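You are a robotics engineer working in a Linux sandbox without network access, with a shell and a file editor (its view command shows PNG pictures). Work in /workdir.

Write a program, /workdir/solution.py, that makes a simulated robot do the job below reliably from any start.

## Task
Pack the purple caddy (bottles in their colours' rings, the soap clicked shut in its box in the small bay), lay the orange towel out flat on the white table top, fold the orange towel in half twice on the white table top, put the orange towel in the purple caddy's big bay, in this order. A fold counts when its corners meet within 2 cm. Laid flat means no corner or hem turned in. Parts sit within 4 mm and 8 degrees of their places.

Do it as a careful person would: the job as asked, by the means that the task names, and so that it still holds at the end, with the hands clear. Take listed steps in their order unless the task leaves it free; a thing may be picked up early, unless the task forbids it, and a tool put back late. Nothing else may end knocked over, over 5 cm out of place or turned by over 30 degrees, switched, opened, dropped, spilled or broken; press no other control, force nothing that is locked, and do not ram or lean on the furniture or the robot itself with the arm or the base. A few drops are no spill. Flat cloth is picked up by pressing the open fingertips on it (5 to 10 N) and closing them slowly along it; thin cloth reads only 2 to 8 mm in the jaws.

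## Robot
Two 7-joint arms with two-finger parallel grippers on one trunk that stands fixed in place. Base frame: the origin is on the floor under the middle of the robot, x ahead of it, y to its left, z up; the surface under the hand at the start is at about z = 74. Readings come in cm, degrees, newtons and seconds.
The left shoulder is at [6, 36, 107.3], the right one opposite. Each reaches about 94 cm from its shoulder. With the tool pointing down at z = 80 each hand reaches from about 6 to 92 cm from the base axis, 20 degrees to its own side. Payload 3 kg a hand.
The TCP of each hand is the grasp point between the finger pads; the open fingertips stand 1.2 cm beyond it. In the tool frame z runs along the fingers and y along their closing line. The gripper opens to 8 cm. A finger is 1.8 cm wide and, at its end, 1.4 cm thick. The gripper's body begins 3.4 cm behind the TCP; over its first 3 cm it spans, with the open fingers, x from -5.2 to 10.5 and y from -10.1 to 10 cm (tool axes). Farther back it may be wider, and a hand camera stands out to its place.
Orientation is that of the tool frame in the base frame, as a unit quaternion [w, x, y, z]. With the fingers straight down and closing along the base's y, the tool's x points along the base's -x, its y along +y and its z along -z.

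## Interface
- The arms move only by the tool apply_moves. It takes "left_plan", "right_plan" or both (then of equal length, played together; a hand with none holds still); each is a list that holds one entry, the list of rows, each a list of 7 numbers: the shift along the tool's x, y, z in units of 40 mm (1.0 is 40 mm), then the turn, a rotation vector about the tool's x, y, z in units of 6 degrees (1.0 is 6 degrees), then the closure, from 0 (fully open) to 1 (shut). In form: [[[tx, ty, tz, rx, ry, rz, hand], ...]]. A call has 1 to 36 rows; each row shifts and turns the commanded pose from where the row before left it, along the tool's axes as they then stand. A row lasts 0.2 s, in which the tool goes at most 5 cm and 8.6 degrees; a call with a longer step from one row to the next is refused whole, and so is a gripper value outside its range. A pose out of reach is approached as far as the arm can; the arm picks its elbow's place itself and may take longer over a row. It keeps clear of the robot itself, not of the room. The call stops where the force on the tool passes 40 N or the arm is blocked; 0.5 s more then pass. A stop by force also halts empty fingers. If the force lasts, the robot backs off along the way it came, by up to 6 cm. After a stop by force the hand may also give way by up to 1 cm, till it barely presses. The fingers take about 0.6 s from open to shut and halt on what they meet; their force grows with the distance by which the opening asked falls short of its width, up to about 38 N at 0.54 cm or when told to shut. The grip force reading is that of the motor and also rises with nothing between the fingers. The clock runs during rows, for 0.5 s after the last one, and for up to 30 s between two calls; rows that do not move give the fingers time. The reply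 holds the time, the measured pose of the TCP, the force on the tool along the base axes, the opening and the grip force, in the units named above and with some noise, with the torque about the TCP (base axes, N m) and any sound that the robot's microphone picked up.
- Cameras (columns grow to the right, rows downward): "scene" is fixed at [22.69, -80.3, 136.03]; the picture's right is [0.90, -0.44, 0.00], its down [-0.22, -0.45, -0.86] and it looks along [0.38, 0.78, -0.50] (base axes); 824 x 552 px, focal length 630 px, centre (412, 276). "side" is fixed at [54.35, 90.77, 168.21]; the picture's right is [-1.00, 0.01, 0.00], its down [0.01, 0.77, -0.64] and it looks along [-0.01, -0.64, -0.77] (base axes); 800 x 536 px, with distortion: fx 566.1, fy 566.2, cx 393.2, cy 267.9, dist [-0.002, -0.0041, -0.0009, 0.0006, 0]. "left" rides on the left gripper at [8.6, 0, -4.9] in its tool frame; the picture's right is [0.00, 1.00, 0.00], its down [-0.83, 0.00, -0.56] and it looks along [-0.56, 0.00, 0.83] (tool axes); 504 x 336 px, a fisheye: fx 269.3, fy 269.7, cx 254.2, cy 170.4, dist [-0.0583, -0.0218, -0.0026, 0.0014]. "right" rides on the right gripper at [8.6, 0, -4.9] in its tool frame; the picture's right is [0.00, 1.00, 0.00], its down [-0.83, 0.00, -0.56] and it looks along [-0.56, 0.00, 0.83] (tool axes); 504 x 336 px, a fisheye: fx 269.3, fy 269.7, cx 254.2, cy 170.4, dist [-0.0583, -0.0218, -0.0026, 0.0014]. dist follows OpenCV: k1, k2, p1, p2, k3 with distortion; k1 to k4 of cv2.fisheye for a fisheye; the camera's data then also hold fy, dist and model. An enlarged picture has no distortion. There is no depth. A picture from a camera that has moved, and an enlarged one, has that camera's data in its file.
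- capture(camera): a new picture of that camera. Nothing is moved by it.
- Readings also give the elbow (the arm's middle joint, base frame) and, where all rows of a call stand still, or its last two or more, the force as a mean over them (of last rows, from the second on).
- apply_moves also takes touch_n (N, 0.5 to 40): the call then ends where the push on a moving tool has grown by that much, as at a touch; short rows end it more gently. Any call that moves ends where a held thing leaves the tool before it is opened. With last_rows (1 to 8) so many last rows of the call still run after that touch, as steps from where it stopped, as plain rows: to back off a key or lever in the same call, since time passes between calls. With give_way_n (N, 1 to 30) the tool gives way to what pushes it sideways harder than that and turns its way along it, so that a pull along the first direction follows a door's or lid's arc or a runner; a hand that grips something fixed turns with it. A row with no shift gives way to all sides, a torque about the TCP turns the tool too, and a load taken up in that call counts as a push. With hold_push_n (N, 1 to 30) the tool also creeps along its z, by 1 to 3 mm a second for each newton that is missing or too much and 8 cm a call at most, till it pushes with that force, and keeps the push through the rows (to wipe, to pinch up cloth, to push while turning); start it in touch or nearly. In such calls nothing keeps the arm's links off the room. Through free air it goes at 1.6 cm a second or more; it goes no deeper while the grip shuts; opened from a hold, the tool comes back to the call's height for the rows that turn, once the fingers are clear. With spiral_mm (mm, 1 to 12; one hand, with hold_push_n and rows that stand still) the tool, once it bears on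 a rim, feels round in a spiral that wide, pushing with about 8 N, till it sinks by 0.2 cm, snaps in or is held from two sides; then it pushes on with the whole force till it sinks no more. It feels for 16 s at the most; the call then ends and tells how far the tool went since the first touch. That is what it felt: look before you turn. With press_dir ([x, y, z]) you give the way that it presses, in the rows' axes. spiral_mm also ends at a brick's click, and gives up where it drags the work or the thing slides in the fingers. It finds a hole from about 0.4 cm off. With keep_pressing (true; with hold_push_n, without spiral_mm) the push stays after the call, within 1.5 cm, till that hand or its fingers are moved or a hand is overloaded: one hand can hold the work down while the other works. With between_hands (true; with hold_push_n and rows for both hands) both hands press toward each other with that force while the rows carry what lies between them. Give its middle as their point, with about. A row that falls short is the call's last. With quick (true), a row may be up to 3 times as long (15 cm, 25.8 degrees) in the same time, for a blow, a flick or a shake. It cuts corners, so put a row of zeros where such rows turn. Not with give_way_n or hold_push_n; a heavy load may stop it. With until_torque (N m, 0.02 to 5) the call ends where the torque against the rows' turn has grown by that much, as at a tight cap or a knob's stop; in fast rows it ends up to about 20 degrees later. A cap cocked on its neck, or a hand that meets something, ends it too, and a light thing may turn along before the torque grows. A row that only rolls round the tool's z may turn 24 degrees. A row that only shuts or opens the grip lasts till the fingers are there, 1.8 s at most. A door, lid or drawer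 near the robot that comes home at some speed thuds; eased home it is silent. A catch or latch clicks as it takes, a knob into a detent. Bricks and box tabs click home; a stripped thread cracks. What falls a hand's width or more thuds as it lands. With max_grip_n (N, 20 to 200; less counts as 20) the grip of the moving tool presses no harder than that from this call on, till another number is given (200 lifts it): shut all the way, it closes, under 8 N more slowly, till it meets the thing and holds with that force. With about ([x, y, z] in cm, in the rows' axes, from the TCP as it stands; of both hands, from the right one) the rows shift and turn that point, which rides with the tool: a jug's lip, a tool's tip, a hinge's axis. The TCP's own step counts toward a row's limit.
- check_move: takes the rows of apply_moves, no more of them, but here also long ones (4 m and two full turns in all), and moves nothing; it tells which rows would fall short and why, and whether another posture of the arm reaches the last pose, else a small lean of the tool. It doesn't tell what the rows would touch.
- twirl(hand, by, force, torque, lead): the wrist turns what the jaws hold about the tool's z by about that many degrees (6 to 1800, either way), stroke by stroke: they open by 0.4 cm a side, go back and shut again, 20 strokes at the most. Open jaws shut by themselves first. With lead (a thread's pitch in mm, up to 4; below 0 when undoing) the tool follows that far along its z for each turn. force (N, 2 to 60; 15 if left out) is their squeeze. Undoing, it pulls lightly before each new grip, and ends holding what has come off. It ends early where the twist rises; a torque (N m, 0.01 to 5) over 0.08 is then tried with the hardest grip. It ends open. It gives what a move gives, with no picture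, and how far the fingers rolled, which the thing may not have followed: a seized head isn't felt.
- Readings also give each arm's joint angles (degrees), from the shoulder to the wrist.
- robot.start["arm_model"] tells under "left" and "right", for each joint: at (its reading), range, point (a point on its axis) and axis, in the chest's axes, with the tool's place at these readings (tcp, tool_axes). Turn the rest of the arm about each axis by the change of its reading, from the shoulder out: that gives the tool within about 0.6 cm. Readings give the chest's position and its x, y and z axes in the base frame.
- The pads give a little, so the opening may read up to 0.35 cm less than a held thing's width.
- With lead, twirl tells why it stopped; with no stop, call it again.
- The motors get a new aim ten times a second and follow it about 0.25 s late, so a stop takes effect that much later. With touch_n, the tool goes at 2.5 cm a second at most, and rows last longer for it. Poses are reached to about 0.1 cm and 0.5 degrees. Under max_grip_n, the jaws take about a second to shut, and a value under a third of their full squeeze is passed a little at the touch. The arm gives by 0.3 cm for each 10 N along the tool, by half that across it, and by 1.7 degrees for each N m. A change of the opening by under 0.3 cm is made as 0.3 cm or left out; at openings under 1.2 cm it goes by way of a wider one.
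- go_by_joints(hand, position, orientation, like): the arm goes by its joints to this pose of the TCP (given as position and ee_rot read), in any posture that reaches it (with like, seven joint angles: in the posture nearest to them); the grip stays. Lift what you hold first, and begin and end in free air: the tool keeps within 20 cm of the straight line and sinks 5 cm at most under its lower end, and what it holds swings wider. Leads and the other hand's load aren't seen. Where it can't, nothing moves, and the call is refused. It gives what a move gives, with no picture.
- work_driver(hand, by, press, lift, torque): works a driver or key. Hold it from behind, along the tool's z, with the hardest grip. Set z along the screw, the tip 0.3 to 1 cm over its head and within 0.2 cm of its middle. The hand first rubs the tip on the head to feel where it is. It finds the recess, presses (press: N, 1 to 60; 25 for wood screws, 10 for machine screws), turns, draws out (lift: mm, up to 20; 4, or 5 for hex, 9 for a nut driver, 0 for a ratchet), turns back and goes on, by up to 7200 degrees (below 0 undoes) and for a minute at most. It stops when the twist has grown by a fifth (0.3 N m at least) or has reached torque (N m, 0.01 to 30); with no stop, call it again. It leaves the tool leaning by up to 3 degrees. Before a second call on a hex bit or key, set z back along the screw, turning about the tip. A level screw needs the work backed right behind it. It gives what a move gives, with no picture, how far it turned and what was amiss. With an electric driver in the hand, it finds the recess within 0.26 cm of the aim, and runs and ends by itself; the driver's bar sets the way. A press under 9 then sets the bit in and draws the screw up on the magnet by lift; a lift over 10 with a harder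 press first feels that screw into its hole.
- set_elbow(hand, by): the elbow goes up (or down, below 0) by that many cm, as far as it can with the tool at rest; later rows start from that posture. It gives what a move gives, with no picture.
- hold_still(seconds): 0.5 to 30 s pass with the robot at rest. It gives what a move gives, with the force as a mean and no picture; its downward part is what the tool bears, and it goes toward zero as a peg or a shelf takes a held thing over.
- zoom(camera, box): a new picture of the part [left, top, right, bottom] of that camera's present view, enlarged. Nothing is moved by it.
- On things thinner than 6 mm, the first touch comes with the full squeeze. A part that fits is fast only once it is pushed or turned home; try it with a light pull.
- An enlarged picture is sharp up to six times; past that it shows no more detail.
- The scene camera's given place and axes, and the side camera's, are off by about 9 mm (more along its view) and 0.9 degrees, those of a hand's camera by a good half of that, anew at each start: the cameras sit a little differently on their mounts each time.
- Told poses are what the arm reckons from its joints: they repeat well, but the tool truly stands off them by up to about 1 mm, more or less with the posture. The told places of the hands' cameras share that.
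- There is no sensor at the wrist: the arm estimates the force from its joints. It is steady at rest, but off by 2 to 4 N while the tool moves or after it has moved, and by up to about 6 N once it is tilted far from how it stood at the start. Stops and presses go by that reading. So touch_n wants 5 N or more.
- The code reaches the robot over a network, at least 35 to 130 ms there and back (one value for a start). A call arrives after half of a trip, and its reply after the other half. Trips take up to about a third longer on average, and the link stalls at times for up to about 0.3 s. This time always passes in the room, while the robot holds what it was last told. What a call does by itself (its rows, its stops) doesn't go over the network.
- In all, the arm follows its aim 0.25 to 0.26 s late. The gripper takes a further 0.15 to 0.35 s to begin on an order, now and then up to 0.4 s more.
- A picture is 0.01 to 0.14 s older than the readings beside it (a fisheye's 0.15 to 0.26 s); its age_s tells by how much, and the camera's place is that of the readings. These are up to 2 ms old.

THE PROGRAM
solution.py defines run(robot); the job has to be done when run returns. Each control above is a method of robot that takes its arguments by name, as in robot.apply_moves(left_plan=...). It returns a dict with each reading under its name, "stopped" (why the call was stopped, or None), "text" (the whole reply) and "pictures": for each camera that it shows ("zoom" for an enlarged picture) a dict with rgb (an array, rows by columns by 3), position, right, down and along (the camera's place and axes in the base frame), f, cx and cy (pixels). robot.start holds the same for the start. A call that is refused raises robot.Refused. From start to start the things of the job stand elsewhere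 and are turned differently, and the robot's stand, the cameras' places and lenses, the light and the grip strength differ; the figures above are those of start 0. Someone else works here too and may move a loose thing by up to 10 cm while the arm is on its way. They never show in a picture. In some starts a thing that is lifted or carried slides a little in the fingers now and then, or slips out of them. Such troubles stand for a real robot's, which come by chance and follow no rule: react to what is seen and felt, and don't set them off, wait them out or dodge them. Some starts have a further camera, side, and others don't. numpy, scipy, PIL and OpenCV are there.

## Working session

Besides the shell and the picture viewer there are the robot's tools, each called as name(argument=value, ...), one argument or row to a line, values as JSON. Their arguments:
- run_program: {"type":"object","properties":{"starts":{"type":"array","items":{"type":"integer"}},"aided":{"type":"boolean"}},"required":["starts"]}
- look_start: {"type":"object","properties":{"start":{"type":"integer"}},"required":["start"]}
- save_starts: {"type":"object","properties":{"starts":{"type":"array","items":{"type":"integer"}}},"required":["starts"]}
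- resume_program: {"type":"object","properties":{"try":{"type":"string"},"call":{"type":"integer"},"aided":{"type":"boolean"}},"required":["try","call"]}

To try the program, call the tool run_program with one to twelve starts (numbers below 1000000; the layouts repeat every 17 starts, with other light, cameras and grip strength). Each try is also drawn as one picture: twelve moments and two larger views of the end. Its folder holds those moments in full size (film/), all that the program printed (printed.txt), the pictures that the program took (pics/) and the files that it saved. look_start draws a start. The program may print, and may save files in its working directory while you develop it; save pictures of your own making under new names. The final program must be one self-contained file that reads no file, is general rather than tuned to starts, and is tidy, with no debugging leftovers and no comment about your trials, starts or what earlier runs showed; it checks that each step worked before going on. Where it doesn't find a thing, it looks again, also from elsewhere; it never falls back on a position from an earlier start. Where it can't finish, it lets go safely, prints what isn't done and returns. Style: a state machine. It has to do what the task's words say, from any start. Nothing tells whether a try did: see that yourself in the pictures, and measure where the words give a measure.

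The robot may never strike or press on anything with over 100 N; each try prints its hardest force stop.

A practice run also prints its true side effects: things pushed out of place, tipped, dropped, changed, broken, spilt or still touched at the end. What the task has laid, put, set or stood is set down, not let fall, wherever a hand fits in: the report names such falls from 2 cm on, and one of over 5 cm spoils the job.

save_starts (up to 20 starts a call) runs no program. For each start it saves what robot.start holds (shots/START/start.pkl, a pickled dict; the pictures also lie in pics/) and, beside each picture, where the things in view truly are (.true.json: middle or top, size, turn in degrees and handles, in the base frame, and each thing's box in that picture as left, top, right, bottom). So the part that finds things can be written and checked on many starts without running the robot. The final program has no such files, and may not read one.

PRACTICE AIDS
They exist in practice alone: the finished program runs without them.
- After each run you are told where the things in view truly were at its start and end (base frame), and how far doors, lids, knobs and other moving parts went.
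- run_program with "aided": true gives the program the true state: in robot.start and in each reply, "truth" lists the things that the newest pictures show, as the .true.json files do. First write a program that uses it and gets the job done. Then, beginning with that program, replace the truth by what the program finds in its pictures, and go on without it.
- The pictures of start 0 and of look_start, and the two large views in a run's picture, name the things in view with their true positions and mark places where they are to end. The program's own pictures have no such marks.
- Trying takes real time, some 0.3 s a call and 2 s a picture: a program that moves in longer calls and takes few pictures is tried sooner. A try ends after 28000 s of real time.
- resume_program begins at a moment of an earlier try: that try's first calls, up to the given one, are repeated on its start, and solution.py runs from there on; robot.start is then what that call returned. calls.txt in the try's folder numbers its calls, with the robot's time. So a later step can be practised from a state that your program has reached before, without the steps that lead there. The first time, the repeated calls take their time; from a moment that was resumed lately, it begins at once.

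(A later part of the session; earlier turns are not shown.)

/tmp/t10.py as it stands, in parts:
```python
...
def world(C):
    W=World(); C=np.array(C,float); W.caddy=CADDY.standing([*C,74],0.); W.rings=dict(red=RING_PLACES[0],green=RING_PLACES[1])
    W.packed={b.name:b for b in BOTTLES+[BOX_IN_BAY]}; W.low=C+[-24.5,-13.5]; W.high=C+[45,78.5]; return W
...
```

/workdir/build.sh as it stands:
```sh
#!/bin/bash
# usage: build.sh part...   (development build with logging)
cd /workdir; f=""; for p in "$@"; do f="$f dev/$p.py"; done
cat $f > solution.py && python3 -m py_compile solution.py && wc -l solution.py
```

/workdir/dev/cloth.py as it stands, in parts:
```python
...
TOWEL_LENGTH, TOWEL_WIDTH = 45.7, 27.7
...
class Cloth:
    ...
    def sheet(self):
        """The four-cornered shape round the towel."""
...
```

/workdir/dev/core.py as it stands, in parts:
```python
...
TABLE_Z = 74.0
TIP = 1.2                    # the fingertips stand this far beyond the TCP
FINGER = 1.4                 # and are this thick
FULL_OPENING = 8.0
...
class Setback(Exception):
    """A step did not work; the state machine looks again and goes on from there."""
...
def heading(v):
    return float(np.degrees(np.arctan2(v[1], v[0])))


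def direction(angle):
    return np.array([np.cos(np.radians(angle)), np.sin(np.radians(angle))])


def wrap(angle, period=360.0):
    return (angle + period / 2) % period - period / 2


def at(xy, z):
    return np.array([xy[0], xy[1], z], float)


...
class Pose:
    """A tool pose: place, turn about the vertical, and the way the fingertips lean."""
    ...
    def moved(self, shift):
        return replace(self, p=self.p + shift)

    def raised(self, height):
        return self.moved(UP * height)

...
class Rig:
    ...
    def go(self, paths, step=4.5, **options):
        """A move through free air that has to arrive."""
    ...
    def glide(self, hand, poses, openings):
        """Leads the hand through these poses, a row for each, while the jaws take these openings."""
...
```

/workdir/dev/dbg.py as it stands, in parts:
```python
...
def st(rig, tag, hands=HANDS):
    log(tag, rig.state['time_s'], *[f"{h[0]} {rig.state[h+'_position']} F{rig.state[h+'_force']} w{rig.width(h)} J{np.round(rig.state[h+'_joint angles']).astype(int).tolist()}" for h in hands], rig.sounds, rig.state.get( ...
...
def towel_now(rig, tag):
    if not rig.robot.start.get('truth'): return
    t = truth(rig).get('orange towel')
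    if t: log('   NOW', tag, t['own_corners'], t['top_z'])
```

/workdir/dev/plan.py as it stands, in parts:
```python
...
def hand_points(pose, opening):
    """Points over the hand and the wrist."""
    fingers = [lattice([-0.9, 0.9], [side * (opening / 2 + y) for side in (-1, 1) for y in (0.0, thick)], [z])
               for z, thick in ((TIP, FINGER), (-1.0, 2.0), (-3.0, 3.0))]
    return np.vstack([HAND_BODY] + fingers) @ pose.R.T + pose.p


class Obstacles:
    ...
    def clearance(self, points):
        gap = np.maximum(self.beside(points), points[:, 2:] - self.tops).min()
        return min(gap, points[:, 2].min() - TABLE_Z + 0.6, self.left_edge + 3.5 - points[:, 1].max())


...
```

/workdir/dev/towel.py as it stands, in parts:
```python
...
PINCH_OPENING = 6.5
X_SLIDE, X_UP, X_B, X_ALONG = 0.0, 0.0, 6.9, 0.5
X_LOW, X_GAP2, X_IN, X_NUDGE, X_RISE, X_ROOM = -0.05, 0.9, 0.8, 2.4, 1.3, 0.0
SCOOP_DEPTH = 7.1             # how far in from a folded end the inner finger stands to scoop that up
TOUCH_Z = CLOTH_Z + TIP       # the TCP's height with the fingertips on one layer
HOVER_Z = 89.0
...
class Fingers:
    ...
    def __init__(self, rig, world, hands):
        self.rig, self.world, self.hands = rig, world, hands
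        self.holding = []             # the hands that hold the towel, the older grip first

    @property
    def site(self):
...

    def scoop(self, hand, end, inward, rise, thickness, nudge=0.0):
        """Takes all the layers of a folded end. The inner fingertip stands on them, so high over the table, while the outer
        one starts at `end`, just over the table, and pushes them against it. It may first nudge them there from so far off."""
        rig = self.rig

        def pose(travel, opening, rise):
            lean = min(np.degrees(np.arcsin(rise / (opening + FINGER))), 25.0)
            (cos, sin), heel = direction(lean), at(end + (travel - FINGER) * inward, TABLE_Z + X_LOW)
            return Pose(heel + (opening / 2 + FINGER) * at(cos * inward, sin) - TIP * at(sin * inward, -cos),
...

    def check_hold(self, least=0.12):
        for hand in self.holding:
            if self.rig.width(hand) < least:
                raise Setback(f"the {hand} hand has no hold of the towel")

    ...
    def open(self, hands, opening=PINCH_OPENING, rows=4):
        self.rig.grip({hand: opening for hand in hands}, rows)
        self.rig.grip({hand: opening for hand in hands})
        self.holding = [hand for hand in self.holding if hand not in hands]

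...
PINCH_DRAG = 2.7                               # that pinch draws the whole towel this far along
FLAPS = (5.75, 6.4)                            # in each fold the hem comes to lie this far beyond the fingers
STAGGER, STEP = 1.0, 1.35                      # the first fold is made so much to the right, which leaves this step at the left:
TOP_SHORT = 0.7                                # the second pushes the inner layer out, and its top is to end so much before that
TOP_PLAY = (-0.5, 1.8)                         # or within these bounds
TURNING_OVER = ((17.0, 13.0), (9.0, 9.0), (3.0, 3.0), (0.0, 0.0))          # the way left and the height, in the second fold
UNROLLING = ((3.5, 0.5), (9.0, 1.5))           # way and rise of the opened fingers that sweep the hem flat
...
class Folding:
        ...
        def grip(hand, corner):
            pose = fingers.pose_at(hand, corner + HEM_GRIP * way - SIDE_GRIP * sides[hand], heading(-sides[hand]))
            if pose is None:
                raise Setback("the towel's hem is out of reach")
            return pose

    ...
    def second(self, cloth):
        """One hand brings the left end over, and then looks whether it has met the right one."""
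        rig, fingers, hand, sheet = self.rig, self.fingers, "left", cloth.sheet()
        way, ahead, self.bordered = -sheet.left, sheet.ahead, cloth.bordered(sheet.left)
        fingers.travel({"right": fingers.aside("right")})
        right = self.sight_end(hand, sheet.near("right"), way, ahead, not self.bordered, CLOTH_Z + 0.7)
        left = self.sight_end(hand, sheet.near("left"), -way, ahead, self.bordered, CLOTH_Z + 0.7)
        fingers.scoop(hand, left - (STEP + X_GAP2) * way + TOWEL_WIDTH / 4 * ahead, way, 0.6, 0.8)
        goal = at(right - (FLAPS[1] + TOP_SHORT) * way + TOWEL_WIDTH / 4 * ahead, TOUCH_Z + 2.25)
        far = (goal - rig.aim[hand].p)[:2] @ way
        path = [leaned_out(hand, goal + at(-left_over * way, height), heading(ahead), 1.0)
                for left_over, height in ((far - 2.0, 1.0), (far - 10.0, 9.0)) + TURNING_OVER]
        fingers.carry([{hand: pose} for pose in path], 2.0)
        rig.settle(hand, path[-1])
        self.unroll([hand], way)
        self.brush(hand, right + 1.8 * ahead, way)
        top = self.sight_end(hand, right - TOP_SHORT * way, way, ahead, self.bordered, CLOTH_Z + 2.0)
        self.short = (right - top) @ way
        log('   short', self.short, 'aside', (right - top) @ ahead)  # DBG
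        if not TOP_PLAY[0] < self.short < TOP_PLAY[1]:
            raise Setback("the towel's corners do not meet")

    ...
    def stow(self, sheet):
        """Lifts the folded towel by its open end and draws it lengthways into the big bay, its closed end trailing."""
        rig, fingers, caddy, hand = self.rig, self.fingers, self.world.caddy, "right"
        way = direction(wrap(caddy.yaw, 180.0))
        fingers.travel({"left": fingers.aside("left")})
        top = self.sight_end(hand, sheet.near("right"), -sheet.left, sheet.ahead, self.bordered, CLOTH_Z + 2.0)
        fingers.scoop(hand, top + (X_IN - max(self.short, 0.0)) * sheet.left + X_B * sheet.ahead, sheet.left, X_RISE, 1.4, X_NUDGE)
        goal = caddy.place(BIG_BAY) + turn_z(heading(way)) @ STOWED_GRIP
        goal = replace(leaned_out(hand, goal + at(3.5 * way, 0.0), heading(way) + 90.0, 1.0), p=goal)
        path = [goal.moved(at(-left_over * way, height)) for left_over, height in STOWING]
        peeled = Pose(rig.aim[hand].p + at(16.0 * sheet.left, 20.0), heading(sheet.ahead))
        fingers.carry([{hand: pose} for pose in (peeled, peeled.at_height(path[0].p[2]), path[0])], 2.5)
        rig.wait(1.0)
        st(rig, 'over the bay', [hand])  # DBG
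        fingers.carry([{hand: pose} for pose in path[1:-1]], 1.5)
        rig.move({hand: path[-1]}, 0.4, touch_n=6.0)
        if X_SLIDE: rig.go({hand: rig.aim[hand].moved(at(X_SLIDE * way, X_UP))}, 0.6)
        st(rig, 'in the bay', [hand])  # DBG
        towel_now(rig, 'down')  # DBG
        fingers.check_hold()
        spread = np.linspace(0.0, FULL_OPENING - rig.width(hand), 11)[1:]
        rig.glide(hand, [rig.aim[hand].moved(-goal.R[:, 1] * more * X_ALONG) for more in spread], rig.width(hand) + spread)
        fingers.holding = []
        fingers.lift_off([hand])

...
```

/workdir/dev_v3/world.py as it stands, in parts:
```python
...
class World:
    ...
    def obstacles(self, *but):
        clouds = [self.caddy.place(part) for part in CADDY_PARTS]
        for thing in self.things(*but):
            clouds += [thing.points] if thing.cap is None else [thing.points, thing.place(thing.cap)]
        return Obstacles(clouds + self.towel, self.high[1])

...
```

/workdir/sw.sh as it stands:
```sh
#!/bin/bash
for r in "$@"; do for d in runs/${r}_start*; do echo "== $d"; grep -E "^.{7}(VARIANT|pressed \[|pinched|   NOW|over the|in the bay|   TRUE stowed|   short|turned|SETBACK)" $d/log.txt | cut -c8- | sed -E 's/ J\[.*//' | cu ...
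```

```bash
cd /workdir; cp -r dev dev_v4; python3 - <<'EOF'
import re
p='dev/towel.py'; s=open(p).read()
s=s.replace('''X_SLIDE, X_UP, X_B, X_ALONG = 0.0, 0.0, 6.9, 0.5
X_LOW, X_GAP2, X_IN, X_NUDGE, X_RISE, X_ROOM = -0.05, 0.9, 0.8, 2.4, 1.3, 0.0
SCOOP_DEPTH = 7.1             # how far in from a folded end the inner finger stands to scoop that up
''','')
a=s.index('    def scoop('); b=s.index('    def check_hold')
s=s[:a]+'''    def scoop(self, hand, end, inward, rise, jaws):
        """Takes all the layers of a folded end. The inner fingertip stands on them, so high over the table, while the
        outer one starts at `end`, on the table, and pushes them against it. If the jaws then read less than they should,
        a layer is missing; if more, the layers are bunched. The end is put back, and the next try begins further in or out."""
        rig, end = self.rig, end + self.deeper * inward

        def pose(opening):
            lean = min(np.degrees(np.arcsin(rise / (opening + FINGER))), 25.0)
            (cos, sin), heel = direction(lean), at(end + (FULL_OPENING - opening - FINGER) * inward, TABLE_Z - 0.05)
            return Pose(heel + (opening / 2 + FINGER) * at(cos * inward, sin) - TIP * at(sin * inward, -cos),
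                        wrap(heading(inward) + 90.0, 180.0), lean * inward)
        openings = np.linspace(FULL_OPENING, np.mean(jaws), 17)
        poses = [pose(opening) for opening in openings]
        if self.world.obstacles().clearance(np.vstack([hand_points(pose, 1.0) for pose in poses])) < 0.0:
            raise Setback("there is no room at the towel's end")
        rig.opening[hand] = FULL_OPENING
        rig.go({hand: poses[0].raised(3.0)})
        rig.go({hand: poses[0]}, 0.4)
        st(rig, f'pressed {poses[0].p}', [hand])  # DBG
        towel_now(rig, 'before')  # DBG
        self.holding.append(hand)
        rig.glide(hand, poses[1:], openings[1:])
        rig.grip({hand: 0.0})
        st(rig, 'pinched', [hand])  # DBG
        width = rig.width(hand)
        if not jaws[0] < width < jaws[1]:
            rig.glide(hand, poses[::-1], openings[::-1])
            self.holding = []
            self.deeper = np.clip(self.deeper + 0.5 * np.sign(np.mean(jaws) - width), -1.0, 1.0)
            raise Setback(f"the jaws read {width:.2f} cm round the towel's end")
        self.deeper = 0.0

'''+s[b:]
s=s.replace('''        self.holding = []             # the hands that hold the towel, the older grip first
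''','''        self.holding = []             # the hands that hold the towel, the older grip first
        self.deeper = 0.0             # how much further in the next scoop begins
''')
s=s.replace("fingers.scoop(hand, left - (STEP + X_GAP2) * way + TOWEL_WIDTH / 4 * ahead, way, 0.6, 0.8)",
            "fingers.scoop(hand, left - (STEP + 0.9) * way + TOWEL_WIDTH / 4 * ahead, way, 0.6, TWO_LAYERS)")
s=s.replace("fingers.scoop(hand, top + (X_IN - max(self.short, 0.0)) * sheet.left + X_B * sheet.ahead, sheet.left, X_RISE, 1.4, X_NUDGE)",
            "fingers.scoop(hand, top - (max(self.short, 0.0) + 0.15) * sheet.left + 6.3 * sheet.ahead, sheet.left, 1.3, FOUR_LAYERS)")
s=s.replace("        if X_SLIDE: rig.go({hand: rig.aim[hand].moved(at(X_SLIDE * way, X_UP))}, 0.6)\n","")
s=s.replace("* more * X_ALONG)","* more / 2)")
s=s.replace("FLAPS = (5.75, 6.4) ","FLAPS = (5.75, 6.7) ")
s=s.replace("TOP_PLAY = (-0.5, 1.8)                         # or within these bounds\n",
 "TOP_PLAY = (-1.0, 2.0)                         # or within these bounds\nTWO_LAYERS, FOUR_LAYERS = (0.62, 1.1), (1.3, 1.68)                         # what the jaws read round a scooped end\n")
open(p,'w').write(s)
EOF
grep -n "X_" dev/towel.py; echo '[{"folds":2}]' > variants.json; ./build.sh core view things plan world hands survey packing cloth towel dbg job x_setup x_run3
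```

```text
2532 solution.py
```

resume_program(
  try="091_start10",
  call=343,
  aided=true,
)

```text
start 10: the program ran to its end; ended at 754 s after 29 calls; force stops 0; side effects: none; picture: runs/111_start10/film.png
truly, at the start (base frame, cm): soap box middle [36.3, 16.4, 75.8], turned 89.0 degrees; soap bar middle [48.9, 10.4, 75.7], turned -120.0 degrees; shampoo bottle middle [27.6, 19.6, 79.5], turned 165.0 degrees; rinse bottle middle [61.0, 9.2, 79.5], turned -73.0 degrees; soap box lid middle [33.1, 4.7, 75.3], turned -167.0 degrees; orange towel middle [50.8, -20.5, 76.6], its own corners [[43.9, -11.3, 74.8], [51.8, -19.5, 74.3], [60.9, -31.7, 74.3], [45.8, -13.0, 78.8]], 22% lying open; white table top top [58.5, -17.5, 74.0], turned -90.0 degrees; purple caddy's big bay top [51.4, -50.0, 74.5], turned -90.0 degrees; bath caddy middle [48.0, -50.0, 76.9], turned -90.0 degrees; floor fan vanes middle [58.8, 51.9, 99.0], turned to 0.0 degrees (shut 0.0, open 180.0)
truly, at the end (base frame, cm): soap box middle [31.6, -43.8, 76.3], turned -90.0 degrees; shampoo bottle middle [31.7, -51.7, 80.0], turned 156.0 degrees; rinse bottle middle [31.5, -58.2, 80.0], turned -152.0 degrees; soap box lid middle [31.6, -43.8, 78.9], turned 90.0 degrees; orange towel middle [52.3, -48.5, 75.9], its own corners [[63.6, -54.0, 76.2], [63.0, -54.4, 76.9], [62.9, -52.7, 74.8], [63.6, -53.1, 75.4]], 26% lying open; white table top top [58.5, -17.5, 74.0], turned -90.0 degrees; purple caddy's big bay top [51.4, -50.0, 74.5], turned -90.0 degrees; floor fan vanes middle [58.8, 51.9, 99.0], turned to 0.0 degrees (shut 0.0, open 180.0); bath caddy middle [48.1, -50.0, 76.9], turned -90.0 degrees
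truly, parts that move: floor fan vanes turns from 0 (shut) to 180 (open) degrees: 0 at the start, 0 to 0 on the way, 0 at the end
The job is done.
```

```bash
cd /workdir; ./sw.sh 111; ./build.sh core view things plan world hands survey packing cloth towel dbg job
```

```text
== runs/111_start10
VARIANT {'folds': 2}
pressed [ 53.42362702 -24.62260091  75.88527733] 714.1 r [53.43, -24.61, 76.02] F[0.2, -0.7, 4.2] w8.0
   NOW before [[47.4, -28.1, 75.5], [47.8, -27.7, 76.1], [48.3, -27.8, 74.3], [48.1, -28.3, 74.9]] 78.2
pinched 719.9 r [53.47, -21.82, 76.13] F[-0.2, 0.4, 5.0] w1.48
over the bay 728.9 r [37.82, -48.9, 105.45] F[0.1, 0.7, -0.3] w1.25
in the bay 736.6 r [57.83, -48.93, 77.59] F[0.9, 2.0, 2.3] w1.25
   NOW down [[60.0, -54.0, 79.5], [58.2, -54.8, 80.7], [60.7, -52.5, 75.8], [60.3, -53.1, 78.3]] 81.0
   TRUE stowed [[63.6, -54.0, 76.2], [63.0, -54.4, 76.9], [62.9, -52.7, 74.8], [63.6, -53.1, 75.4]] 0.26 78.1
2493 solution.py
```

run_program(
  starts=[77,78,80,82,83,85,86,88,90,91,92,93],
  aided=true,
)

```text
start 77: the program ran to its end; ended at 1141 s after 529 calls; force stops 0; side effects: none; picture: runs/112_start77/film.png
truly, at the start (base frame, cm): soap box middle [54.0, 41.7, 75.8], turned 8.0 degrees; soap bar middle [71.9, 38.0, 75.7], turned -63.0 degrees; shampoo bottle middle [62.9, 40.0, 79.5], turned -51.0 degrees; rinse bottle middle [42.8, 39.5, 79.5], turned 130.0 degrees; soap box lid middle [52.5, 32.3, 75.3], turned -173.0 degrees; orange towel middle [63.8, 10.4, 76.4], its own corners [[56.8, 21.2, 75.2], [64.8, 10.8, 74.3], [73.7, -1.3, 74.3], [59.1, 17.3, 78.7]], 24% lying open; purple caddy's big bay top [61.4, -25.0, 74.5], turned -90.0 degrees; bath caddy middle [58.0, -25.0, 76.9], turned -90.0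 degrees; floor fan vanes middle [68.8, 76.8, 99.0], turned to 0.0 degrees (shut 0.0, open 180.0)
truly, at the end (base frame, cm): soap box middle [41.8, -18.6, 76.3], turned -90.0 degrees; soap bar middle [41.9, -18.5, 77.4], turned -90.0 degrees; shampoo bottle middle [42.0, -26.8, 80.0], turned -109.0 degrees; rinse bottle middle [41.9, -32.9, 80.0], turned 61.0 degrees; soap box lid middle [41.8, -18.6, 78.9], turned 90.0 degrees; orange towel middle [63.3, -23.2, 75.7], its own corners [[73.9, -29.2, 76.5], [74.2, -29.4, 75.9], [75.1, -29.1, 75.3], [74.0, -29.1, 74.8]], 26% lying open; white table top top [68.5, 7.5, 74.0], turned -90.0 degrees; purple caddy's big bay top [61.6, -24.9, 74.5], turned -90.0 degrees; floor fan vanes middle [69.4, 74.4, 99.0], turned to 0.9 degrees (shut 0.0, open 180.0); bath caddy middle [58.2, -24.9, 76.9], turned -90.0 degrees
truly, parts that move: floor fan vanes turns from 0 (shut) to 180 (open) degrees: 0 at the start, 0 to 0.9 on the way, 0.9 at the end
The job is done.

start 78: the program ran to its end; ended at 1851 s after 869 calls; force stops 0; side effects: none; picture: runs/112_start78/film.png
truly, at the start (base frame, cm): soap box middle [36.3, 16.4, 75.8], turned 89.0 degrees; soap bar middle [48.9, 10.4, 75.7], turned -120.0 degrees; shampoo bottle middle [27.6, 19.6, 79.5], turned 165.0 degrees; rinse bottle middle [61.0, 9.2, 79.5], turned -73.0 degrees; soap box lid middle [33.1, 4.7, 75.3], turned -167.0 degrees; orange towel middle [50.8, -20.5, 76.6], its own corners [[43.9, -11.3, 74.8], [51.8, -19.5, 74.3], [60.9, -31.7, 74.3], [45.8, -13.0, 78.8]], 22% lying open; white table top top [58.5, -17.5, 74.0], turned -90.0 degrees; purple caddy's big bay top [51.4, -50.0, 74.5], turned -90.0 degrees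; bath caddy middle [48.0, -50.0, 76.9], turned -90.0 degrees; floor fan vanes middle [58.8, 51.9, 99.0], turned to 0.0 degrees (shut 0.0, open 180.0)
truly, at the end (base frame, cm): soap box middle [31.5, -44.0, 76.3], turned -90.0 degrees; soap bar middle [31.5, -43.9, 77.4], turned 90.0 degrees; shampoo bottle middle [31.5, -52.0, 80.0], turned 157.0 degrees; rinse bottle middle [31.3, -58.2, 80.0], turned -160.0 degrees; soap box lid middle [31.5, -44.0, 78.9], turned 90.0 degrees; orange towel middle [52.0, -5.2, 74.6], its own corners [[67.1, 15.4, 74.3], [41.8, 17.9, 74.4], [45.8, -23.0, 74.8], [53.7, -25.3, 74.3]], 79% lying open; white table top top [58.5, -17.5, 74.0], turned -90.0 degrees; purple caddy's big bay top [51.3, -50.0, 74.5], turned -90.0 degrees; floor fan vanes middle [58.8, 51.9, 99.0], turned to 0.0 degrees (shut 0.0, open 180.0)
truly, parts that move: floor fan vanes turns from 0 (shut) to 180 (open) degrees: 0 at the start, 0 to 0 on the way, 0 at the end
PACK_BOTTLE: the right hand did not get to [ 34.  -52.2  92. ]: stopped in row 4 (right hand): the held thing left the tool; the commanded pose is now the measured one
PACK_SOAP: the soap is not where it was
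PACK_SOAP: the right hand did not get to [36.3 19.4 82.6]: stopped in row 5 (right hand): the held thing left the tool; the commanded pose is now the measured one
PUT_LID_ON: the lid does not go down on the box
FOLD: the towel's corners do not meet
Not done: laying the towel flat, folding it twice, putting it in the big bay.

start 80: the program ran to its end; ended at 1380 s after 662 calls; force stops 0; side effects: none; picture: runs/112_start80/film.png
truly, at the start (base frame, cm): soap box middle [55.0, 32.8, 75.8], turned -12.0 degrees; soap bar middle [74.1, 29.1, 75.7], turned -34.0 degrees; shampoo bottle middle [45.6, 34.3, 79.5], turned -95.0 degrees; rinse bottle middle [47.4, 22.0, 79.5], turned -108.0 degrees; soap box lid middle [59.0, 24.1, 75.3], turned -169.0 degrees; orange towel middle [59.9, -3.5, 76.6], its own corners [[59.6, 9.9, 75.1], [61.3, -3.0, 74.3], [64.9, -17.6, 74.3], [52.3, -1.7, 76.3]], 23% lying open; white table top top [73.5, -2.5, 74.0], turned -90.0 degrees; purple caddy's big bay top [66.4, -35.0, 74.5], turned -90.0 degrees; bath caddy middle [63.0, -35.0, 76.9], turned -90.0 degrees
truly, at the end (base frame, cm): soap box middle [46.6, -28.9, 76.3], turned -91.0 degrees; soap bar middle [46.6, -29.0, 77.4], turned -90.0 degrees; shampoo bottle middle [46.5, -36.8, 80.0], turned -162.0 degrees; rinse bottle middle [46.6, -43.0, 80.0], turned -180.0 degrees; soap box lid middle [46.6, -28.9, 78.9], turned 90.0 degrees; orange towel middle [68.8, -33.6, 75.9], its own corners [[79.6, -39.2, 75.4], [79.6, -38.3, 76.1], [77.8, -40.2, 74.8], [79.4, -39.9, 74.9]], 26% lying open; white table top top [73.5, -2.5, 74.0], turned -90.0 degrees; purple caddy's big bay top [66.4, -35.0, 74.5], turned -90.0 degrees; bath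 caddy middle [63.0, -35.0, 76.9], turned -90.0 degrees
truly, parts that move: floor fan vanes turns from 0 (shut) to 180 (open) degrees: 0 at the start, 0 to 0 on the way, 0 at the end
PACK_BOTTLE: the right hand did not get to [ 49.9 -33.6  89.4]: stopped in row 24 (right hand): the held thing left the tool; the commanded pose is now the measured one
PACK_BOTTLE: the right hand did not get to [ 49.9 -33.6  89.4]: stopped in row 11 (right hand): the held thing left the tool; the commanded pose is now the measured one
PUT_LID_ON: the lid is not where it was
The job is done.

start 82: the program ran to its end; ended at 1066 s after 532 calls; force stops 0; side effects: none; picture: runs/112_start82/film.png
truly, at the start (base frame, cm): soap box middle [44.4, 39.2, 75.8], turned 15.0 degrees; soap bar middle [66.6, 24.2, 75.7], turned 148.0 degrees; shampoo bottle middle [34.3, 39.0, 79.5], turned 176.0 degrees; rinse bottle middle [39.4, 26.3, 79.5], turned -3.0 degrees; soap box lid middle [55.6, 29.5, 75.3], turned 165.0 degrees; orange towel middle [60.9, 5.6, 76.5], its own corners [[53.9, 16.6, 75.0], [61.7, 6.2, 74.4], [70.8, -6.2, 74.3], [56.6, 12.6, 78.8]], 23% lying open; purple caddy's big bay top [56.4, -30.0, 74.5], turned -90.0 degrees; bath caddy middle [53.0, -30.0, 76.9], turned -90.0 degrees; floor fan vanes middle [63.8, 71.8, 99.0], turned to 0.0 degrees (shut 0.0, open 180.0)
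truly, at the end (base frame, cm): soap box middle [37.0, -23.9, 76.3], turned -91.0 degrees; soap bar middle [36.9, -23.8, 77.4], turned 89.0 degrees; shampoo bottle middle [36.9, -31.8, 80.0], turned -175.0 degrees; rinse bottle middle [36.9, -38.1, 80.0], turned -47.0 degrees; soap box lid middle [37.0, -23.9, 78.9], turned 89.0 degrees; orange towel middle [58.9, -28.6, 75.8], its own corners [[69.8, -34.6, 76.5], [69.9, -34.9, 75.9], [69.8, -34.5, 75.3], [68.5, -35.7, 74.8]], 26% lying open; white table top top [63.5, 2.5, 74.0], turned -90.0 degrees; purple caddy's big bay top [56.7, -30.0, 74.5], turned -90.0 degrees; floor fan vanes middle [63.8, 71.8, 99.0], turned to 0.0 degrees (shut 0.0, open 180.0); bath caddy middle [53.3, -30.0, 76.9], turned -90.0 degrees
truly, parts that move: floor fan vanes turns from 0 (shut) to 180 (open) degrees: 0 at the start, 0 to 0 on the way, 0 at the end
PACK_BOTTLE: the right hand did not get to [ 39.  -32.2  89.4]: stopped in row 4 (right hand): the held thing left the tool; the commanded pose is now the measured one
PACK_BOTTLE: the red bottle is not where it was
STOW: the jaws read 1.29 cm round the towel's end
STOW: the jaws read 1.26 cm round the towel's end
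The job is done.

start 83: the program ran to its end; ended at 1102 s after 530 calls; force stops 0; side effects: none; picture: runs/112_start83/film.png
truly, at the start (base frame, cm): soap box middle [51.2, 28.7, 75.8], turned -12.0 degrees; soap bar middle [67.0, 23.4, 75.7], turned 162.0 degrees; shampoo bottle middle [27.6, 28.4, 79.5], turned 68.0 degrees; rinse bottle middle [29.6, 18.4, 79.5], turned -133.0 degrees; soap box lid middle [57.6, 16.2, 75.3], turned -97.0 degrees; orange towel middle [46.7, -7.2, 76.3], its own corners [[46.5, 5.0, 75.7], [47.6, -6.4, 74.3], [49.7, -22.5, 75.0], [46.2, 2.1, 77.8]], 25% lying open; white table top top [58.5, -7.5, 74.0], turned -90.0 degrees; purple caddy's big bay top [51.4, -40.0, 74.5], turned -90.0 degrees; bath caddy middle [48.0, -40.0, 76.9], turned -90.0 degrees; floor fan vanes middle [58.8, 61.9, 99.0], turned to 0.0 degrees (shut 0.0, open 180.0)
truly, at the end (base frame, cm): soap box middle [31.7, -33.9, 76.3], turned 90.0 degrees; soap bar middle [31.5, -34.2, 77.4], turned -89.0 degrees; shampoo bottle middle [31.7, -42.0, 80.0], turned 82.0 degrees; rinse bottle middle [31.5, -48.1, 80.0], turned -164.0 degrees; soap box lid middle [31.7, -33.9, 78.9], turned 90.0 degrees; orange towel middle [54.2, -39.0, 75.7], its own corners [[65.5, -43.8, 75.9], [65.3, -44.2, 76.5], [65.2, -44.6, 74.8], [65.9, -44.3, 75.2]], 26% lying open; white table top top [58.5, -7.5, 74.0], turned -90.0 degrees; purple caddy's big bay top [51.5, -40.0, 74.5], turned -90.0 degrees; floor fan vanes middle [58.8, 61.9, 99.0], turned to 0.0 degrees (shut 0.0, open 180.0); bath caddy middle [48.1, -40.0, 76.9], turned -90.0 degrees
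truly, parts that move: floor fan vanes turns from 0 (shut) to 180 (open) degrees: 0 at the start, 0 to 0 on the way, 0 at the end
The job is done.

start 85: the program ran to its end; ended at 1945 s after 944 calls; force stops 0; side effects: none; picture: runs/112_start85/film.png
truly, at the start (base frame, cm): soap box middle [48.9, 44.8, 75.8], turned 101.0 degrees; soap bar middle [59.1, 49.7, 75.7], turned 12.0 degrees; shampoo bottle middle [39.5, 53.9, 79.5], turned -143.0 degrees; rinse bottle middle [40.3, 32.2, 79.5], turned 154.0 degrees; soap box lid middle [60.2, 36.6, 75.3], turned 179.0 degrees; orange towel middle [62.9, 10.8, 76.5], its own corners [[58.4, 23.5, 75.6], [63.6, 11.7, 74.3], [70.8, -1.9, 74.3], [59.1, 18.1, 79.2]], 24% lying open; white table top top [68.5, 12.5, 74.0], turned -90.0 degrees; purple caddy's big bay top [61.4, -20.0, 74.5], turned -90.0 degrees; bath caddy middle [58.0, -20.0, 76.9], turned -90.0 degrees; floor fan vanes middle [68.8, 81.8, 99.0], turned to 0.0 degrees (shut 0.0, open 180.0)
truly, at the end (base frame, cm): soap box middle [42.2, -14.4, 76.3], turned 90.0 degrees; soap bar middle [42.3, -14.3, 77.4], turned -90.0 degrees; shampoo bottle middle [42.1, -22.4, 80.0], turned -56.0 degrees; rinse bottle middle [42.1, -28.7, 80.0], turned 103.0 degrees; soap box lid middle [42.2, -14.4, 79.0], turned 90.0 degrees; orange towel middle [49.8, 25.6, 74.6], its own corners [[43.7, 3.1, 74.4], [43.7, 2.5, 75.4], [42.9, 47.4, 74.9], [43.6, 48.7, 74.3]], 52% lying open; white table top top [68.5, 12.5, 74.0], turned -90.0 degrees; purple caddy's big bay top [61.9, -20.6, 74.5], turned -90.0 degrees; bath caddy middle [58.5, -20.5, 76.9], turned -90.0 degrees
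truly, parts that move: floor fan vanes turns from 0 (shut) to 180 (open) degrees: 0 at the start, 0 to 0 on the way, 0 at the end
PACK_BOTTLE: the left hand did not get to [ 40.3 -32.8  89.4]: stopped in row 23 (left hand): the held thing left the tool; the commanded pose is now the measured one
PACK_BOTTLE: the left hand did not get to [ 46.6 -25.9  92. ]: stopped in row 13 (left hand): the held thing left the tool; the commanded pose is now the measured one
PACK_BOTTLE: there was no room to move the green bottle
FOLD: the towel's corners do not meet
Not done: folding it twice, putting it in the big bay.

start 86: the program ran to its end; ended at 1055 s after 527 calls; force stops 0; side effects: none; picture: runs/112_start86/film.png
truly, at the start (base frame, cm): soap box middle [63.3, 25.2, 75.8], turned 122.0 degrees; soap bar middle [78.8, 27.1, 75.7], turned 25.0 degrees; shampoo bottle middle [42.2, 25.0, 79.5], turned 119.0 degrees; rinse bottle middle [53.7, 26.7, 79.5], turned -72.0 degrees; soap box lid middle [44.3, 13.5, 75.3], turned 47.0 degrees; orange towel middle [59.1, -8.5, 76.2], its own corners [[54.5, 3.9, 74.4], [60.7, -8.2, 74.3], [68.2, -21.4, 74.4], [54.5, -0.7, 77.3]], 26% lying open; white table top top [68.5, -7.5, 74.0], turned -90.0 degrees; purple caddy's big bay top [61.4, -40.0, 74.5], turned -90.0 degrees; bath caddy middle [58.0, -40.0, 76.9], turned -90.0 degrees; floor fan vanes middle [68.8, 61.9, 99.0], turned to 0.0 degrees (shut 0.0, open 180.0)
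truly, at the end (base frame, cm): soap box middle [41.5, -33.8, 76.3], turned 91.0 degrees; soap bar middle [41.5, -33.8, 77.4], turned -89.0 degrees; shampoo bottle middle [41.6, -42.0, 80.0], turned 63.0 degrees; rinse bottle middle [41.5, -48.1, 80.0], turned -113.0 degrees; soap box lid middle [41.5, -33.8, 78.9], turned 91.0 degrees; orange towel middle [64.2, -38.9, 76.0], its own corners [[74.6, -44.0, 76.6], [74.3, -43.4, 77.5], [71.2, -44.3, 74.8], [74.8, -42.7, 75.0]], 25% lying open; white table top top [68.5, -7.5, 74.0], turned -90.0 degrees; purple caddy's big bay top [61.4, -40.0, 74.5], turned -90.0 degrees; floor fan vanes middle [68.8, 61.9, 99.0], turned to 0.0 degrees (shut 0.0, open 180.0); bath caddy middle [58.0, -40.0, 76.9], turned -90.0 degrees
truly, parts that move: floor fan vanes turns from 0 (shut) to 180 (open) degrees: 0 at the start, 0 to 0 on the way, 0 at the end
PACK_SOAP: the left hand did not get to [64.8 22.5 82.6]: stopped in row 4 (left hand): the held thing left the tool; the commanded pose is now the measured one
SPREAD: the left hand has no hold of the towel
STOW: the jaws read 1.22 cm round the towel's end
The job is done.

start 88: the program ran to its end; ended at 1230 s after 555 calls; force stops 0; side effects: none; picture: runs/112_start88/film.png
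truly, at the start (base frame, cm): soap box middle [73.4, 23.1, 75.8], turned -35.0 degrees; soap bar middle [58.6, 8.7, 75.7], turned -72.0 degrees; shampoo bottle middle [54.7, 26.7, 79.5], turned -95.0 degrees; rinse bottle middle [56.0, 16.6, 79.5], turned 175.0 degrees; soap box lid middle [85.7, 10.8, 75.3], turned 31.0 degrees; orange towel middle [78.3, -13.0, 76.5], its own corners [[72.3, -1.7, 76.2], [79.3, -12.3, 74.3], [87.0, -24.9, 74.3], [73.7, -5.2, 78.3]], 23% lying open; white table top top [83.5, -12.5, 74.0], turned -90.0 degrees; purple caddy's big bay top [76.4, -45.0, 74.5], turned -90.0 degrees; bath caddy middle [73.0, -45.0, 76.9], turned -90.0 degrees
truly, at the end (base frame, cm): soap box middle [56.4, -38.5, 76.3], turned 90.0 degrees; soap bar middle [56.1, -38.7, 77.4], turned 90.0 degrees; shampoo bottle middle [56.5, -46.6, 80.0], turned -155.0 degrees; rinse bottle middle [56.3, -52.9, 80.0], turned 117.0 degrees; soap box lid middle [56.4, -38.5, 78.9], turned -90.0 degrees; orange towel middle [77.8, -43.6, 75.7], its own corners [[88.7, -49.9, 75.3], [88.5, -49.6, 74.8], [88.1, -49.9, 76.4], [88.6, -49.6, 75.9]], 27% lying open; white table top top [83.5, -12.5, 74.0], turned -90.0 degrees; purple caddy's big bay top [76.3, -44.9, 74.5], turned -90.0 degrees; bath caddy middle [72.9, -44.9, 76.9], turned -90.0 degrees
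truly, parts that move: floor fan vanes turns from 0 (shut) to 180 (open) degrees: 0 at the start, 0 to 0 on the way, 0 at the end
The job is done.

start 90: the program ran to its end; ended at 1165 s after 569 calls; force stops 0; side effects: none; picture: runs/112_start90/film.png
truly, at the start (base frame, cm): soap box middle [69.3, 21.7, 75.8], turned 90.0 degrees; soap bar middle [61.0, 14.1, 75.7], turned -91.0 degrees; shampoo bottle middle [41.7, 6.3, 79.5], turned -10.0 degrees; rinse bottle middle [38.8, 29.7, 79.5], turned -16.0 degrees; soap box lid middle [51.7, 22.7, 75.3], turned 36.0 degrees; orange towel middle [60.8, -7.5, 76.6], its own corners [[51.1, 0.3, 75.5], [61.6, -6.1, 74.3], [72.2, -17.5, 74.3], [54.9, -2.5, 78.8]], 21% lying open; white table top top [68.5, -7.5, 74.0], turned -90.0 degrees; purple caddy's big bay top [61.4, -40.0, 74.5], turned -90.0 degrees; bath caddy middle [58.0, -40.0, 76.9], turned -90.0 degrees
truly, at the end (base frame, cm): soap box middle [41.8, -33.8, 76.3], turned 91.0 degrees; soap bar middle [41.9, -33.7, 77.4], turned -90.0 degrees; shampoo bottle middle [41.8, -42.0, 80.0], turned -59.0 degrees; rinse bottle middle [41.7, -48.3, 80.0], turned -149.0 degrees; soap box lid middle [41.8, -33.8, 78.9], turned 91.0 degrees; orange towel middle [64.0, -38.5, 75.8], its own corners [[74.7, -44.5, 76.6], [75.0, -44.3, 76.0], [75.2, -44.2, 75.4], [74.0, -44.9, 74.8]], 26% lying open; white table top top [68.5, -7.5, 74.0], turned -90.0 degrees; purple caddy's big bay top [61.5, -40.1, 74.5], turned -90.0 degrees; floor fan vanes middle [68.8, 61.8, 99.0], turned to 0.0 degrees (shut 0.0, open 180.0); bath caddy middle [58.1, -40.1, 76.9], turned -90.0 degrees
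truly, parts that move: floor fan vanes turns from 0 (shut) to 180 (open) degrees: 0 at the start, 0 to 0 on the way, 0 at the end
SPREAD: the right hand has no hold of the towel
STOW: the jaws read 1.18 cm round the towel's end
STOW: the jaws read 1.27 cm round the towel's end
STOW: the jaws read 1.27 cm round the towel's end
The job is done.

start 91: the program ran to its end; ended at 1991 s after 867 calls; force stops 0; side effects: none; picture: runs/112_start91/film.png
truly, at the start (base frame, cm): soap box middle [67.6, 23.7, 75.8], turned -76.0 degrees; soap bar middle [82.2, 33.5, 75.7], turned -1.0 degrees; shampoo bottle middle [75.3, 25.8, 79.5], turned 147.0 degrees; rinse bottle middle [52.7, 39.6, 79.5], turned -130.0 degrees; soap box lid middle [58.0, 23.6, 75.3], turned -180.0 degrees; orange towel middle [62.5, 0.9, 76.4], its own corners [[56.3, 12.1, 75.8], [63.2, 1.3, 74.3], [71.8, -10.8, 74.4], [57.4, 8.7, 78.6]], 24% lying open; white table top top [78.5, 2.5, 74.0], turned -90.0 degrees; purple caddy's big bay top [71.4, -30.0, 74.5], turned -90.0 degrees; bath caddy middle [68.0, -30.0, 76.9], turned -90.0 degrees
truly, at the end (base frame, cm): soap box middle [51.7, -23.8, 76.3], turned -90.0 degrees; soap bar middle [51.7, -23.7, 77.4], turned -89.0 degrees; shampoo bottle middle [51.6, -31.7, 80.0], turned 121.0 degrees; rinse bottle middle [51.4, -38.1, 80.0], turned 144.0 degrees; soap box lid middle [51.7, -23.8, 78.9], turned 90.0 degrees; orange towel middle [50.3, 7.2, 73.4], its own corners [[56.9, 8.0, 74.3], [68.3, -8.3, 74.3], [54.0, 12.6, 74.3], [45.9, 17.7, 60.0]], 39% lying open; white table top top [78.5, 2.5, 74.0], turned -90.0 degrees; purple caddy's big bay top [71.3, -30.0, 74.5], turned -90.0 degrees;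 bath caddy middle [67.9, -30.0, 76.9], turned -90.0 degrees
truly, parts that move: floor fan vanes turns from 0 (shut) to 180 (open) degrees: 0 at the start, 0 to 0 on the way, 0 at the end
FOLD: the jaws read 1.46 cm round the towel's end
FOLD: the jaws read 1.30 cm round the towel's end
FOLD: the towel's corners do not meet
SPREAD: the right hand has no hold of the towel
Not done: laying the towel flat, folding it twice, putting it in the big bay.

start 92: the program ran to its end; ended at 870 s after 427 calls; force stops 0; side effects: none; picture: runs/112_start92/film.png
truly, at the start (base frame, cm): soap box middle [57.4, 41.7, 75.8], turned 176.0 degrees; soap bar middle [45.6, 30.6, 75.7], turned 112.0 degrees; shampoo bottle middle [78.8, 31.9, 79.5], turned 22.0 degrees; rinse bottle middle [48.1, 41.6, 79.5], turned -152.0 degrees; soap box lid middle [66.5, 29.2, 75.3], turned -180.0 degrees; orange towel middle [64.8, 7.5, 76.5], its own corners [[63.0, 19.5, 75.7], [66.1, 8.2, 74.4], [68.5, -7.4, 74.4], [56.9, 11.0, 74.9]], 23% lying open; white table top top [73.5, 7.5, 74.0], turned -90.0 degrees; purple caddy's big bay top [66.4, -25.0, 74.5], turned -90.0 degrees; bath caddy middle [63.0, -25.0, 76.9], turned -90.0 degrees; floor fan vanes middle [73.8, 76.9, 99.0], turned to 0.0 degrees (shut 0.0, open 180.0)
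truly, at the end (base frame, cm): soap box middle [46.5, -18.7, 76.3], turned 90.0 degrees; soap bar middle [46.6, -18.8, 77.4], turned 90.0 degrees; shampoo bottle middle [46.5, -26.7, 80.0], turned -29.0 degrees; rinse bottle middle [46.5, -32.9, 80.0], turned 156.0 degrees; soap box lid middle [46.5, -18.7, 78.9], turned 90.0 degrees; orange towel middle [69.1, -23.4, 75.7], its own corners [[80.0, -29.2, 75.9], [79.9, -27.1, 76.5], [79.6, -29.4, 74.8], [81.2, -29.2, 75.3]], 26% lying open; white table top top [73.5, 7.5, 74.0], turned -90.0 degrees; purple caddy's big bay top [66.4, -25.0, 74.5], turned -90.0 degrees; bath caddy middle [63.0, -25.0, 76.9], turned -90.0 degrees
truly, parts that move: floor fan vanes turns from 0 (shut) to 180 (open) degrees: 0 at the start, 0 to 0 on the way, 0 at the end
PACK_SOAP: the left hand did not get to [60.4 41.5 82.6]: stopped in row 4 (left hand): the held thing left the tool; the commanded pose is now the measured one
REVIEW_TABLE: the jaws read 0.0 cm, not 2.5, round the soap
The job is done.

start 93: the program ran to its end; ended at 876 s after 440 calls; force stops 0; side effects: none; picture: runs/112_start93/film.png
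truly, at the start (base frame, cm): soap box middle [47.4, 31.8, 75.8], turned -179.0 degrees; soap bar middle [65.4, 31.4, 75.7], turned 62.0 degrees; shampoo bottle middle [41.7, 23.7, 79.5], turned -35.0 degrees; rinse bottle middle [74.3, 21.0, 79.5], turned -52.0 degrees; soap box lid middle [59.7, 20.2, 75.3], turned 133.0 degrees; orange towel middle [57.5, -3.5, 76.6], its own corners [[57.6, 9.9, 74.8], [58.8, -2.9, 74.3], [61.7, -17.4, 74.5], [50.7, -0.8, 74.3]], 23% lying open; white table top top [73.5, -2.5, 74.0], turned -90.0 degrees; purple caddy's big bay top [66.4, -35.0, 74.5], turned -90.0 degrees; bath caddy middle [63.0, -35.0, 76.9], turned -90.0 degrees; floor fan vanes middle [73.8, 66.8, 99.0], turned to 0.0 degrees (shut 0.0, open 180.0)
truly, at the end (base frame, cm): soap box middle [46.6, -28.8, 76.3], turned 90.0 degrees; soap bar middle [46.6, -28.9, 77.4], turned 89.0 degrees; shampoo bottle middle [46.8, -36.9, 80.0], turned -94.0 degrees; rinse bottle middle [46.6, -43.2, 80.0], turned -127.0 degrees; soap box lid middle [46.6, -28.8, 78.9], turned 90.0 degrees; orange towel middle [67.3, -32.7, 76.1], its own corners [[78.3, -39.8, 75.2], [77.6, -41.0, 75.6], [62.9, -39.1, 74.8], [78.3, -39.3, 74.8]], 25% lying open; white table top top [73.5, -2.5, 74.0], turned -90.0 degrees; purple caddy's big bay top [66.4, -35.0, 74.5], turned -90.0 degrees; bath caddy middle [63.0, -35.0, 76.9], turned -90.0 degrees
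truly, parts that move: floor fan vanes turns from 0 (shut) to 180 (open) degrees: 0 at the start, 0 to 0 on the way, 0 at the end
The job is done.
```

```bash
cd /workdir; python3 fq.py 112 77 78 80 82 83 85 86 88 90 91 92 93
```

```text
== 77
    FOLD jaws ['1.1', '0.7'] strip [13.4, 45.6, 13.62, 45.6] top-bottom L [-0.6 -1.3  1. ] 1.7 R [ 0.3 -0.7  1.7] 1.9
    FOLD jaws ['0.81'] packet [13.84, 23.27, 13.93, 23.47] 1.58 2.01 [[0.0, -0.7, 0.6], [0.2, -0.4, 1.1], [0.9, 0.6, 1.7]]
    STOW jaws ['1.42']   [19.21, 14.17] 0.24 stowed 1.20 1.71 [[1.1, 0.0, 0.5], [0.2, -0.3, 1.1], [-0.1, -0.1, 1.7]]
== 78
    FOLD jaws ['0.6', '1.08'] strip [13.4, 46.02, 13.58, 45.4] top-bottom L [-0.2 -1.3  1.6] 2.1 R [ 0.3 -0.7  1.4] 1.6
    FOLD jaws ['1.0']== 80
    FOLD jaws ['0.49', '0.45'] strip [13.18, 45.73, 13.78, 45.11] top-bottom L [-1.  -1.8  1.6] 2.6 R [ 0.2 -0.3  2. ] 2.0
    FOLD jaws ['0.77'] packet [13.82, 23.01, 13.98, 23.13] 1.34 2.01 [[-0.3, -0.5, 0.7], [-0.4, -0.2, 1.3], [0.9, 0.1, 1.8]]
    STOW jaws ['1.4']   [20.41, 14.22] 0.24 stowed 2.62 2.92 [[1.6, 0.3, 0.1], [1.8, 1.0, 0.6], [1.8, 1.9, 1.3]]
== 82
    FOLD jaws ['1.16', '0.99'] strip [13.2, 46.61, 13.6, 46.61] top-bottom L [-0.7 -1.3  0.8] 1.7 R [-0.1 -0.7  0.7] 1.0
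    FOLD jaws ['0.75'] packet [14.0, 23.6, 14.0, 23.8] 1.04 1.90 [[0.0, -0.7, 0.6], [-0.4, -0.4, 1.2], [0.6, -0.1, 1.8]]
    STOW jaws ['1.29']    STOW jaws ['1.26']    STOW jaws ['1.39']   [20.59, 13.79] 0.25 stowed 1.77 2.41 [[1.3, 1.2, 0.5], [1.4, 0.8, 1.1], [1.3, 1.1, 1.7]]
== 83
    FOLD jaws ['1.21', '1.32'] strip [13.21, 46.4, 13.61, 46.4] top-bottom L [-0.6 -1.7  1.6] 2.4 R [-0.2 -0.7  0.8] 1.1
    FOLD jaws ['0.86'] packet [13.81, 23.41, 13.81, 23.81] 1.08 1.90 [[-0.1, -0.9, 0.4], [0.4, -0.7, 1.1], [0.8, -0.3, 1.7]]
    STOW jaws ['1.54']   [20.0, 15.21] 0.24 stowed 0.85 1.75 [[0.7, 0.3, 0.4], [0.3, 0.8, 1.1], [0.1, 0.4, 1.7]]
== 85
    FOLD jaws ['0.61', '1.31'] strip [13.4, 46.01, 13.61, 45.6] top-bottom L [-0.4 -1.1  1.1] 1.6 R [ 0.3 -0.4  1.2] 1.3
    FOLD jaws ['0.99']    FOLD jaws ['1.31', '1.34']== 86
    FOLD jaws ['1.12', '0.59'] strip [13.36, 46.63, 13.82, 46.62] top-bottom L [-0.8 -1.1  1. ] 1.7 R [ 0.4 -0.8  1.7] 1.9
    FOLD jaws ['0.88'] packet [14.41, 23.6, 13.8, 23.4] 0.90 1.62 [[0.0, -0.9, 0.6], [-0.7, -0.5, 0.9], [-0.2, -0.2, 1.6]]
    STOW jaws ['1.22']    STOW jaws ['1.36']   [20.18, 15.16] 0.23 stowed 3.94 4.21 [[3.6, 1.6, 0.2], [3.4, 0.3, 1.8], [3.1, 0.9, 2.7]]
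== 88
    FOLD jaws ['1.18', '0.62'] strip [13.44, 46.0, 13.6, 46.23] top-bottom L [-0.3 -1.5  1.6] 2.2 R [ 0.1 -0.3  1.4] 1.4
    FOLD jaws ['0.78'] packet [13.8, 23.41, 14.01, 23.52] 0.95 1.78 [[-0.1, -0.4, 0.6], [0.1, -0.3, 1.1], [0.2, 0.5, 1.7]]
    STOW jaws ['1.34']   [20.4, 14.18] 0.24 stowed 0.60 1.68 [[0.2, -0.3, 0.5], [0.1, 0.0, 1.1], [-0.4, -0.3, 1.6]]
== 90
    FOLD jaws ['1.18', '1.05'] strip [13.0, 45.61, 13.7, 45.4] top-bottom L [-0.4 -1.5  1. ] 1.8 R [ 0.2 -0.9  0.7] 1.2
    FOLD jaws ['0.78'] packet [13.88, 23.61, 13.9, 23.83] 1.13 1.89 [[0.2, -0.9, 0.5], [0.4, -0.7, 1.1], [1.0, -0.1, 1.6]]
    STOW jaws ['1.18']    STOW jaws ['1.27']    STOW jaws ['1.27']    STOW jaws ['1.43']   [20.0, 14.01] 0.25 stowed 1.39 1.97 [[1.2, 0.7, 0.6], [1.0, 0.6, 1.2], [0.7, 0.4, 1.8]]
== 91
    FOLD jaws ['1.23', '0.62'] strip [13.59, 45.79, 13.41, 46.09] top-bottom L [-0.3 -1.2  1.5] 1.9 R [-0.8 -0.4  0.4] 1.0
    FOLD jaws ['1.46']    FOLD jaws ['1.3']    FOLD jaws ['0.66']== 92
    FOLD jaws ['0.61', '0.85'] strip [13.5, 46.22, 14.43, 45.48] top-bottom L [-2.6 -1.7  0.4] 3.1 R [ 0.3 -1.1  1.2] 1.7
    FOLD jaws ['0.95'] packet [14.18, 23.14, 13.68, 23.35] 2.50 2.85 [[0.2, -1.0, 0.7], [-0.3, 0.3, 1.1], [2.2, 0.2, 1.8]]
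    STOW jaws ['1.43']   [22.2, 14.4] 0.25 stowed 2.47 2.88 [[1.6, 0.2, 0.5], [0.4, 0.2, 1.1], [0.3, 2.3, 1.7]]
== 93
    FOLD jaws ['1.3', '1.53'] strip [13.21, 45.64, 13.57, 45.85] top-bottom L [-0.4 -1.3  1.2] 1.8 R [ 0.  -0.5  0.8] 0.9
    FOLD jaws ['0.88'] packet [13.82, 23.23, 13.82, 23.58] 0.61 1.80 [[0.0, -0.6, 0.6], [-0.1, -0.4, 1.1], [-0.1, 0.0, 1.8]]
    STOW jaws ['1.49']   [20.62, 15.65] 0.24 stowed 15.42 15.42 [[-15.4, 0.2, 0.0], [0.0, -0.5, 0.4], [-0.7, -1.7, 0.8]]
```

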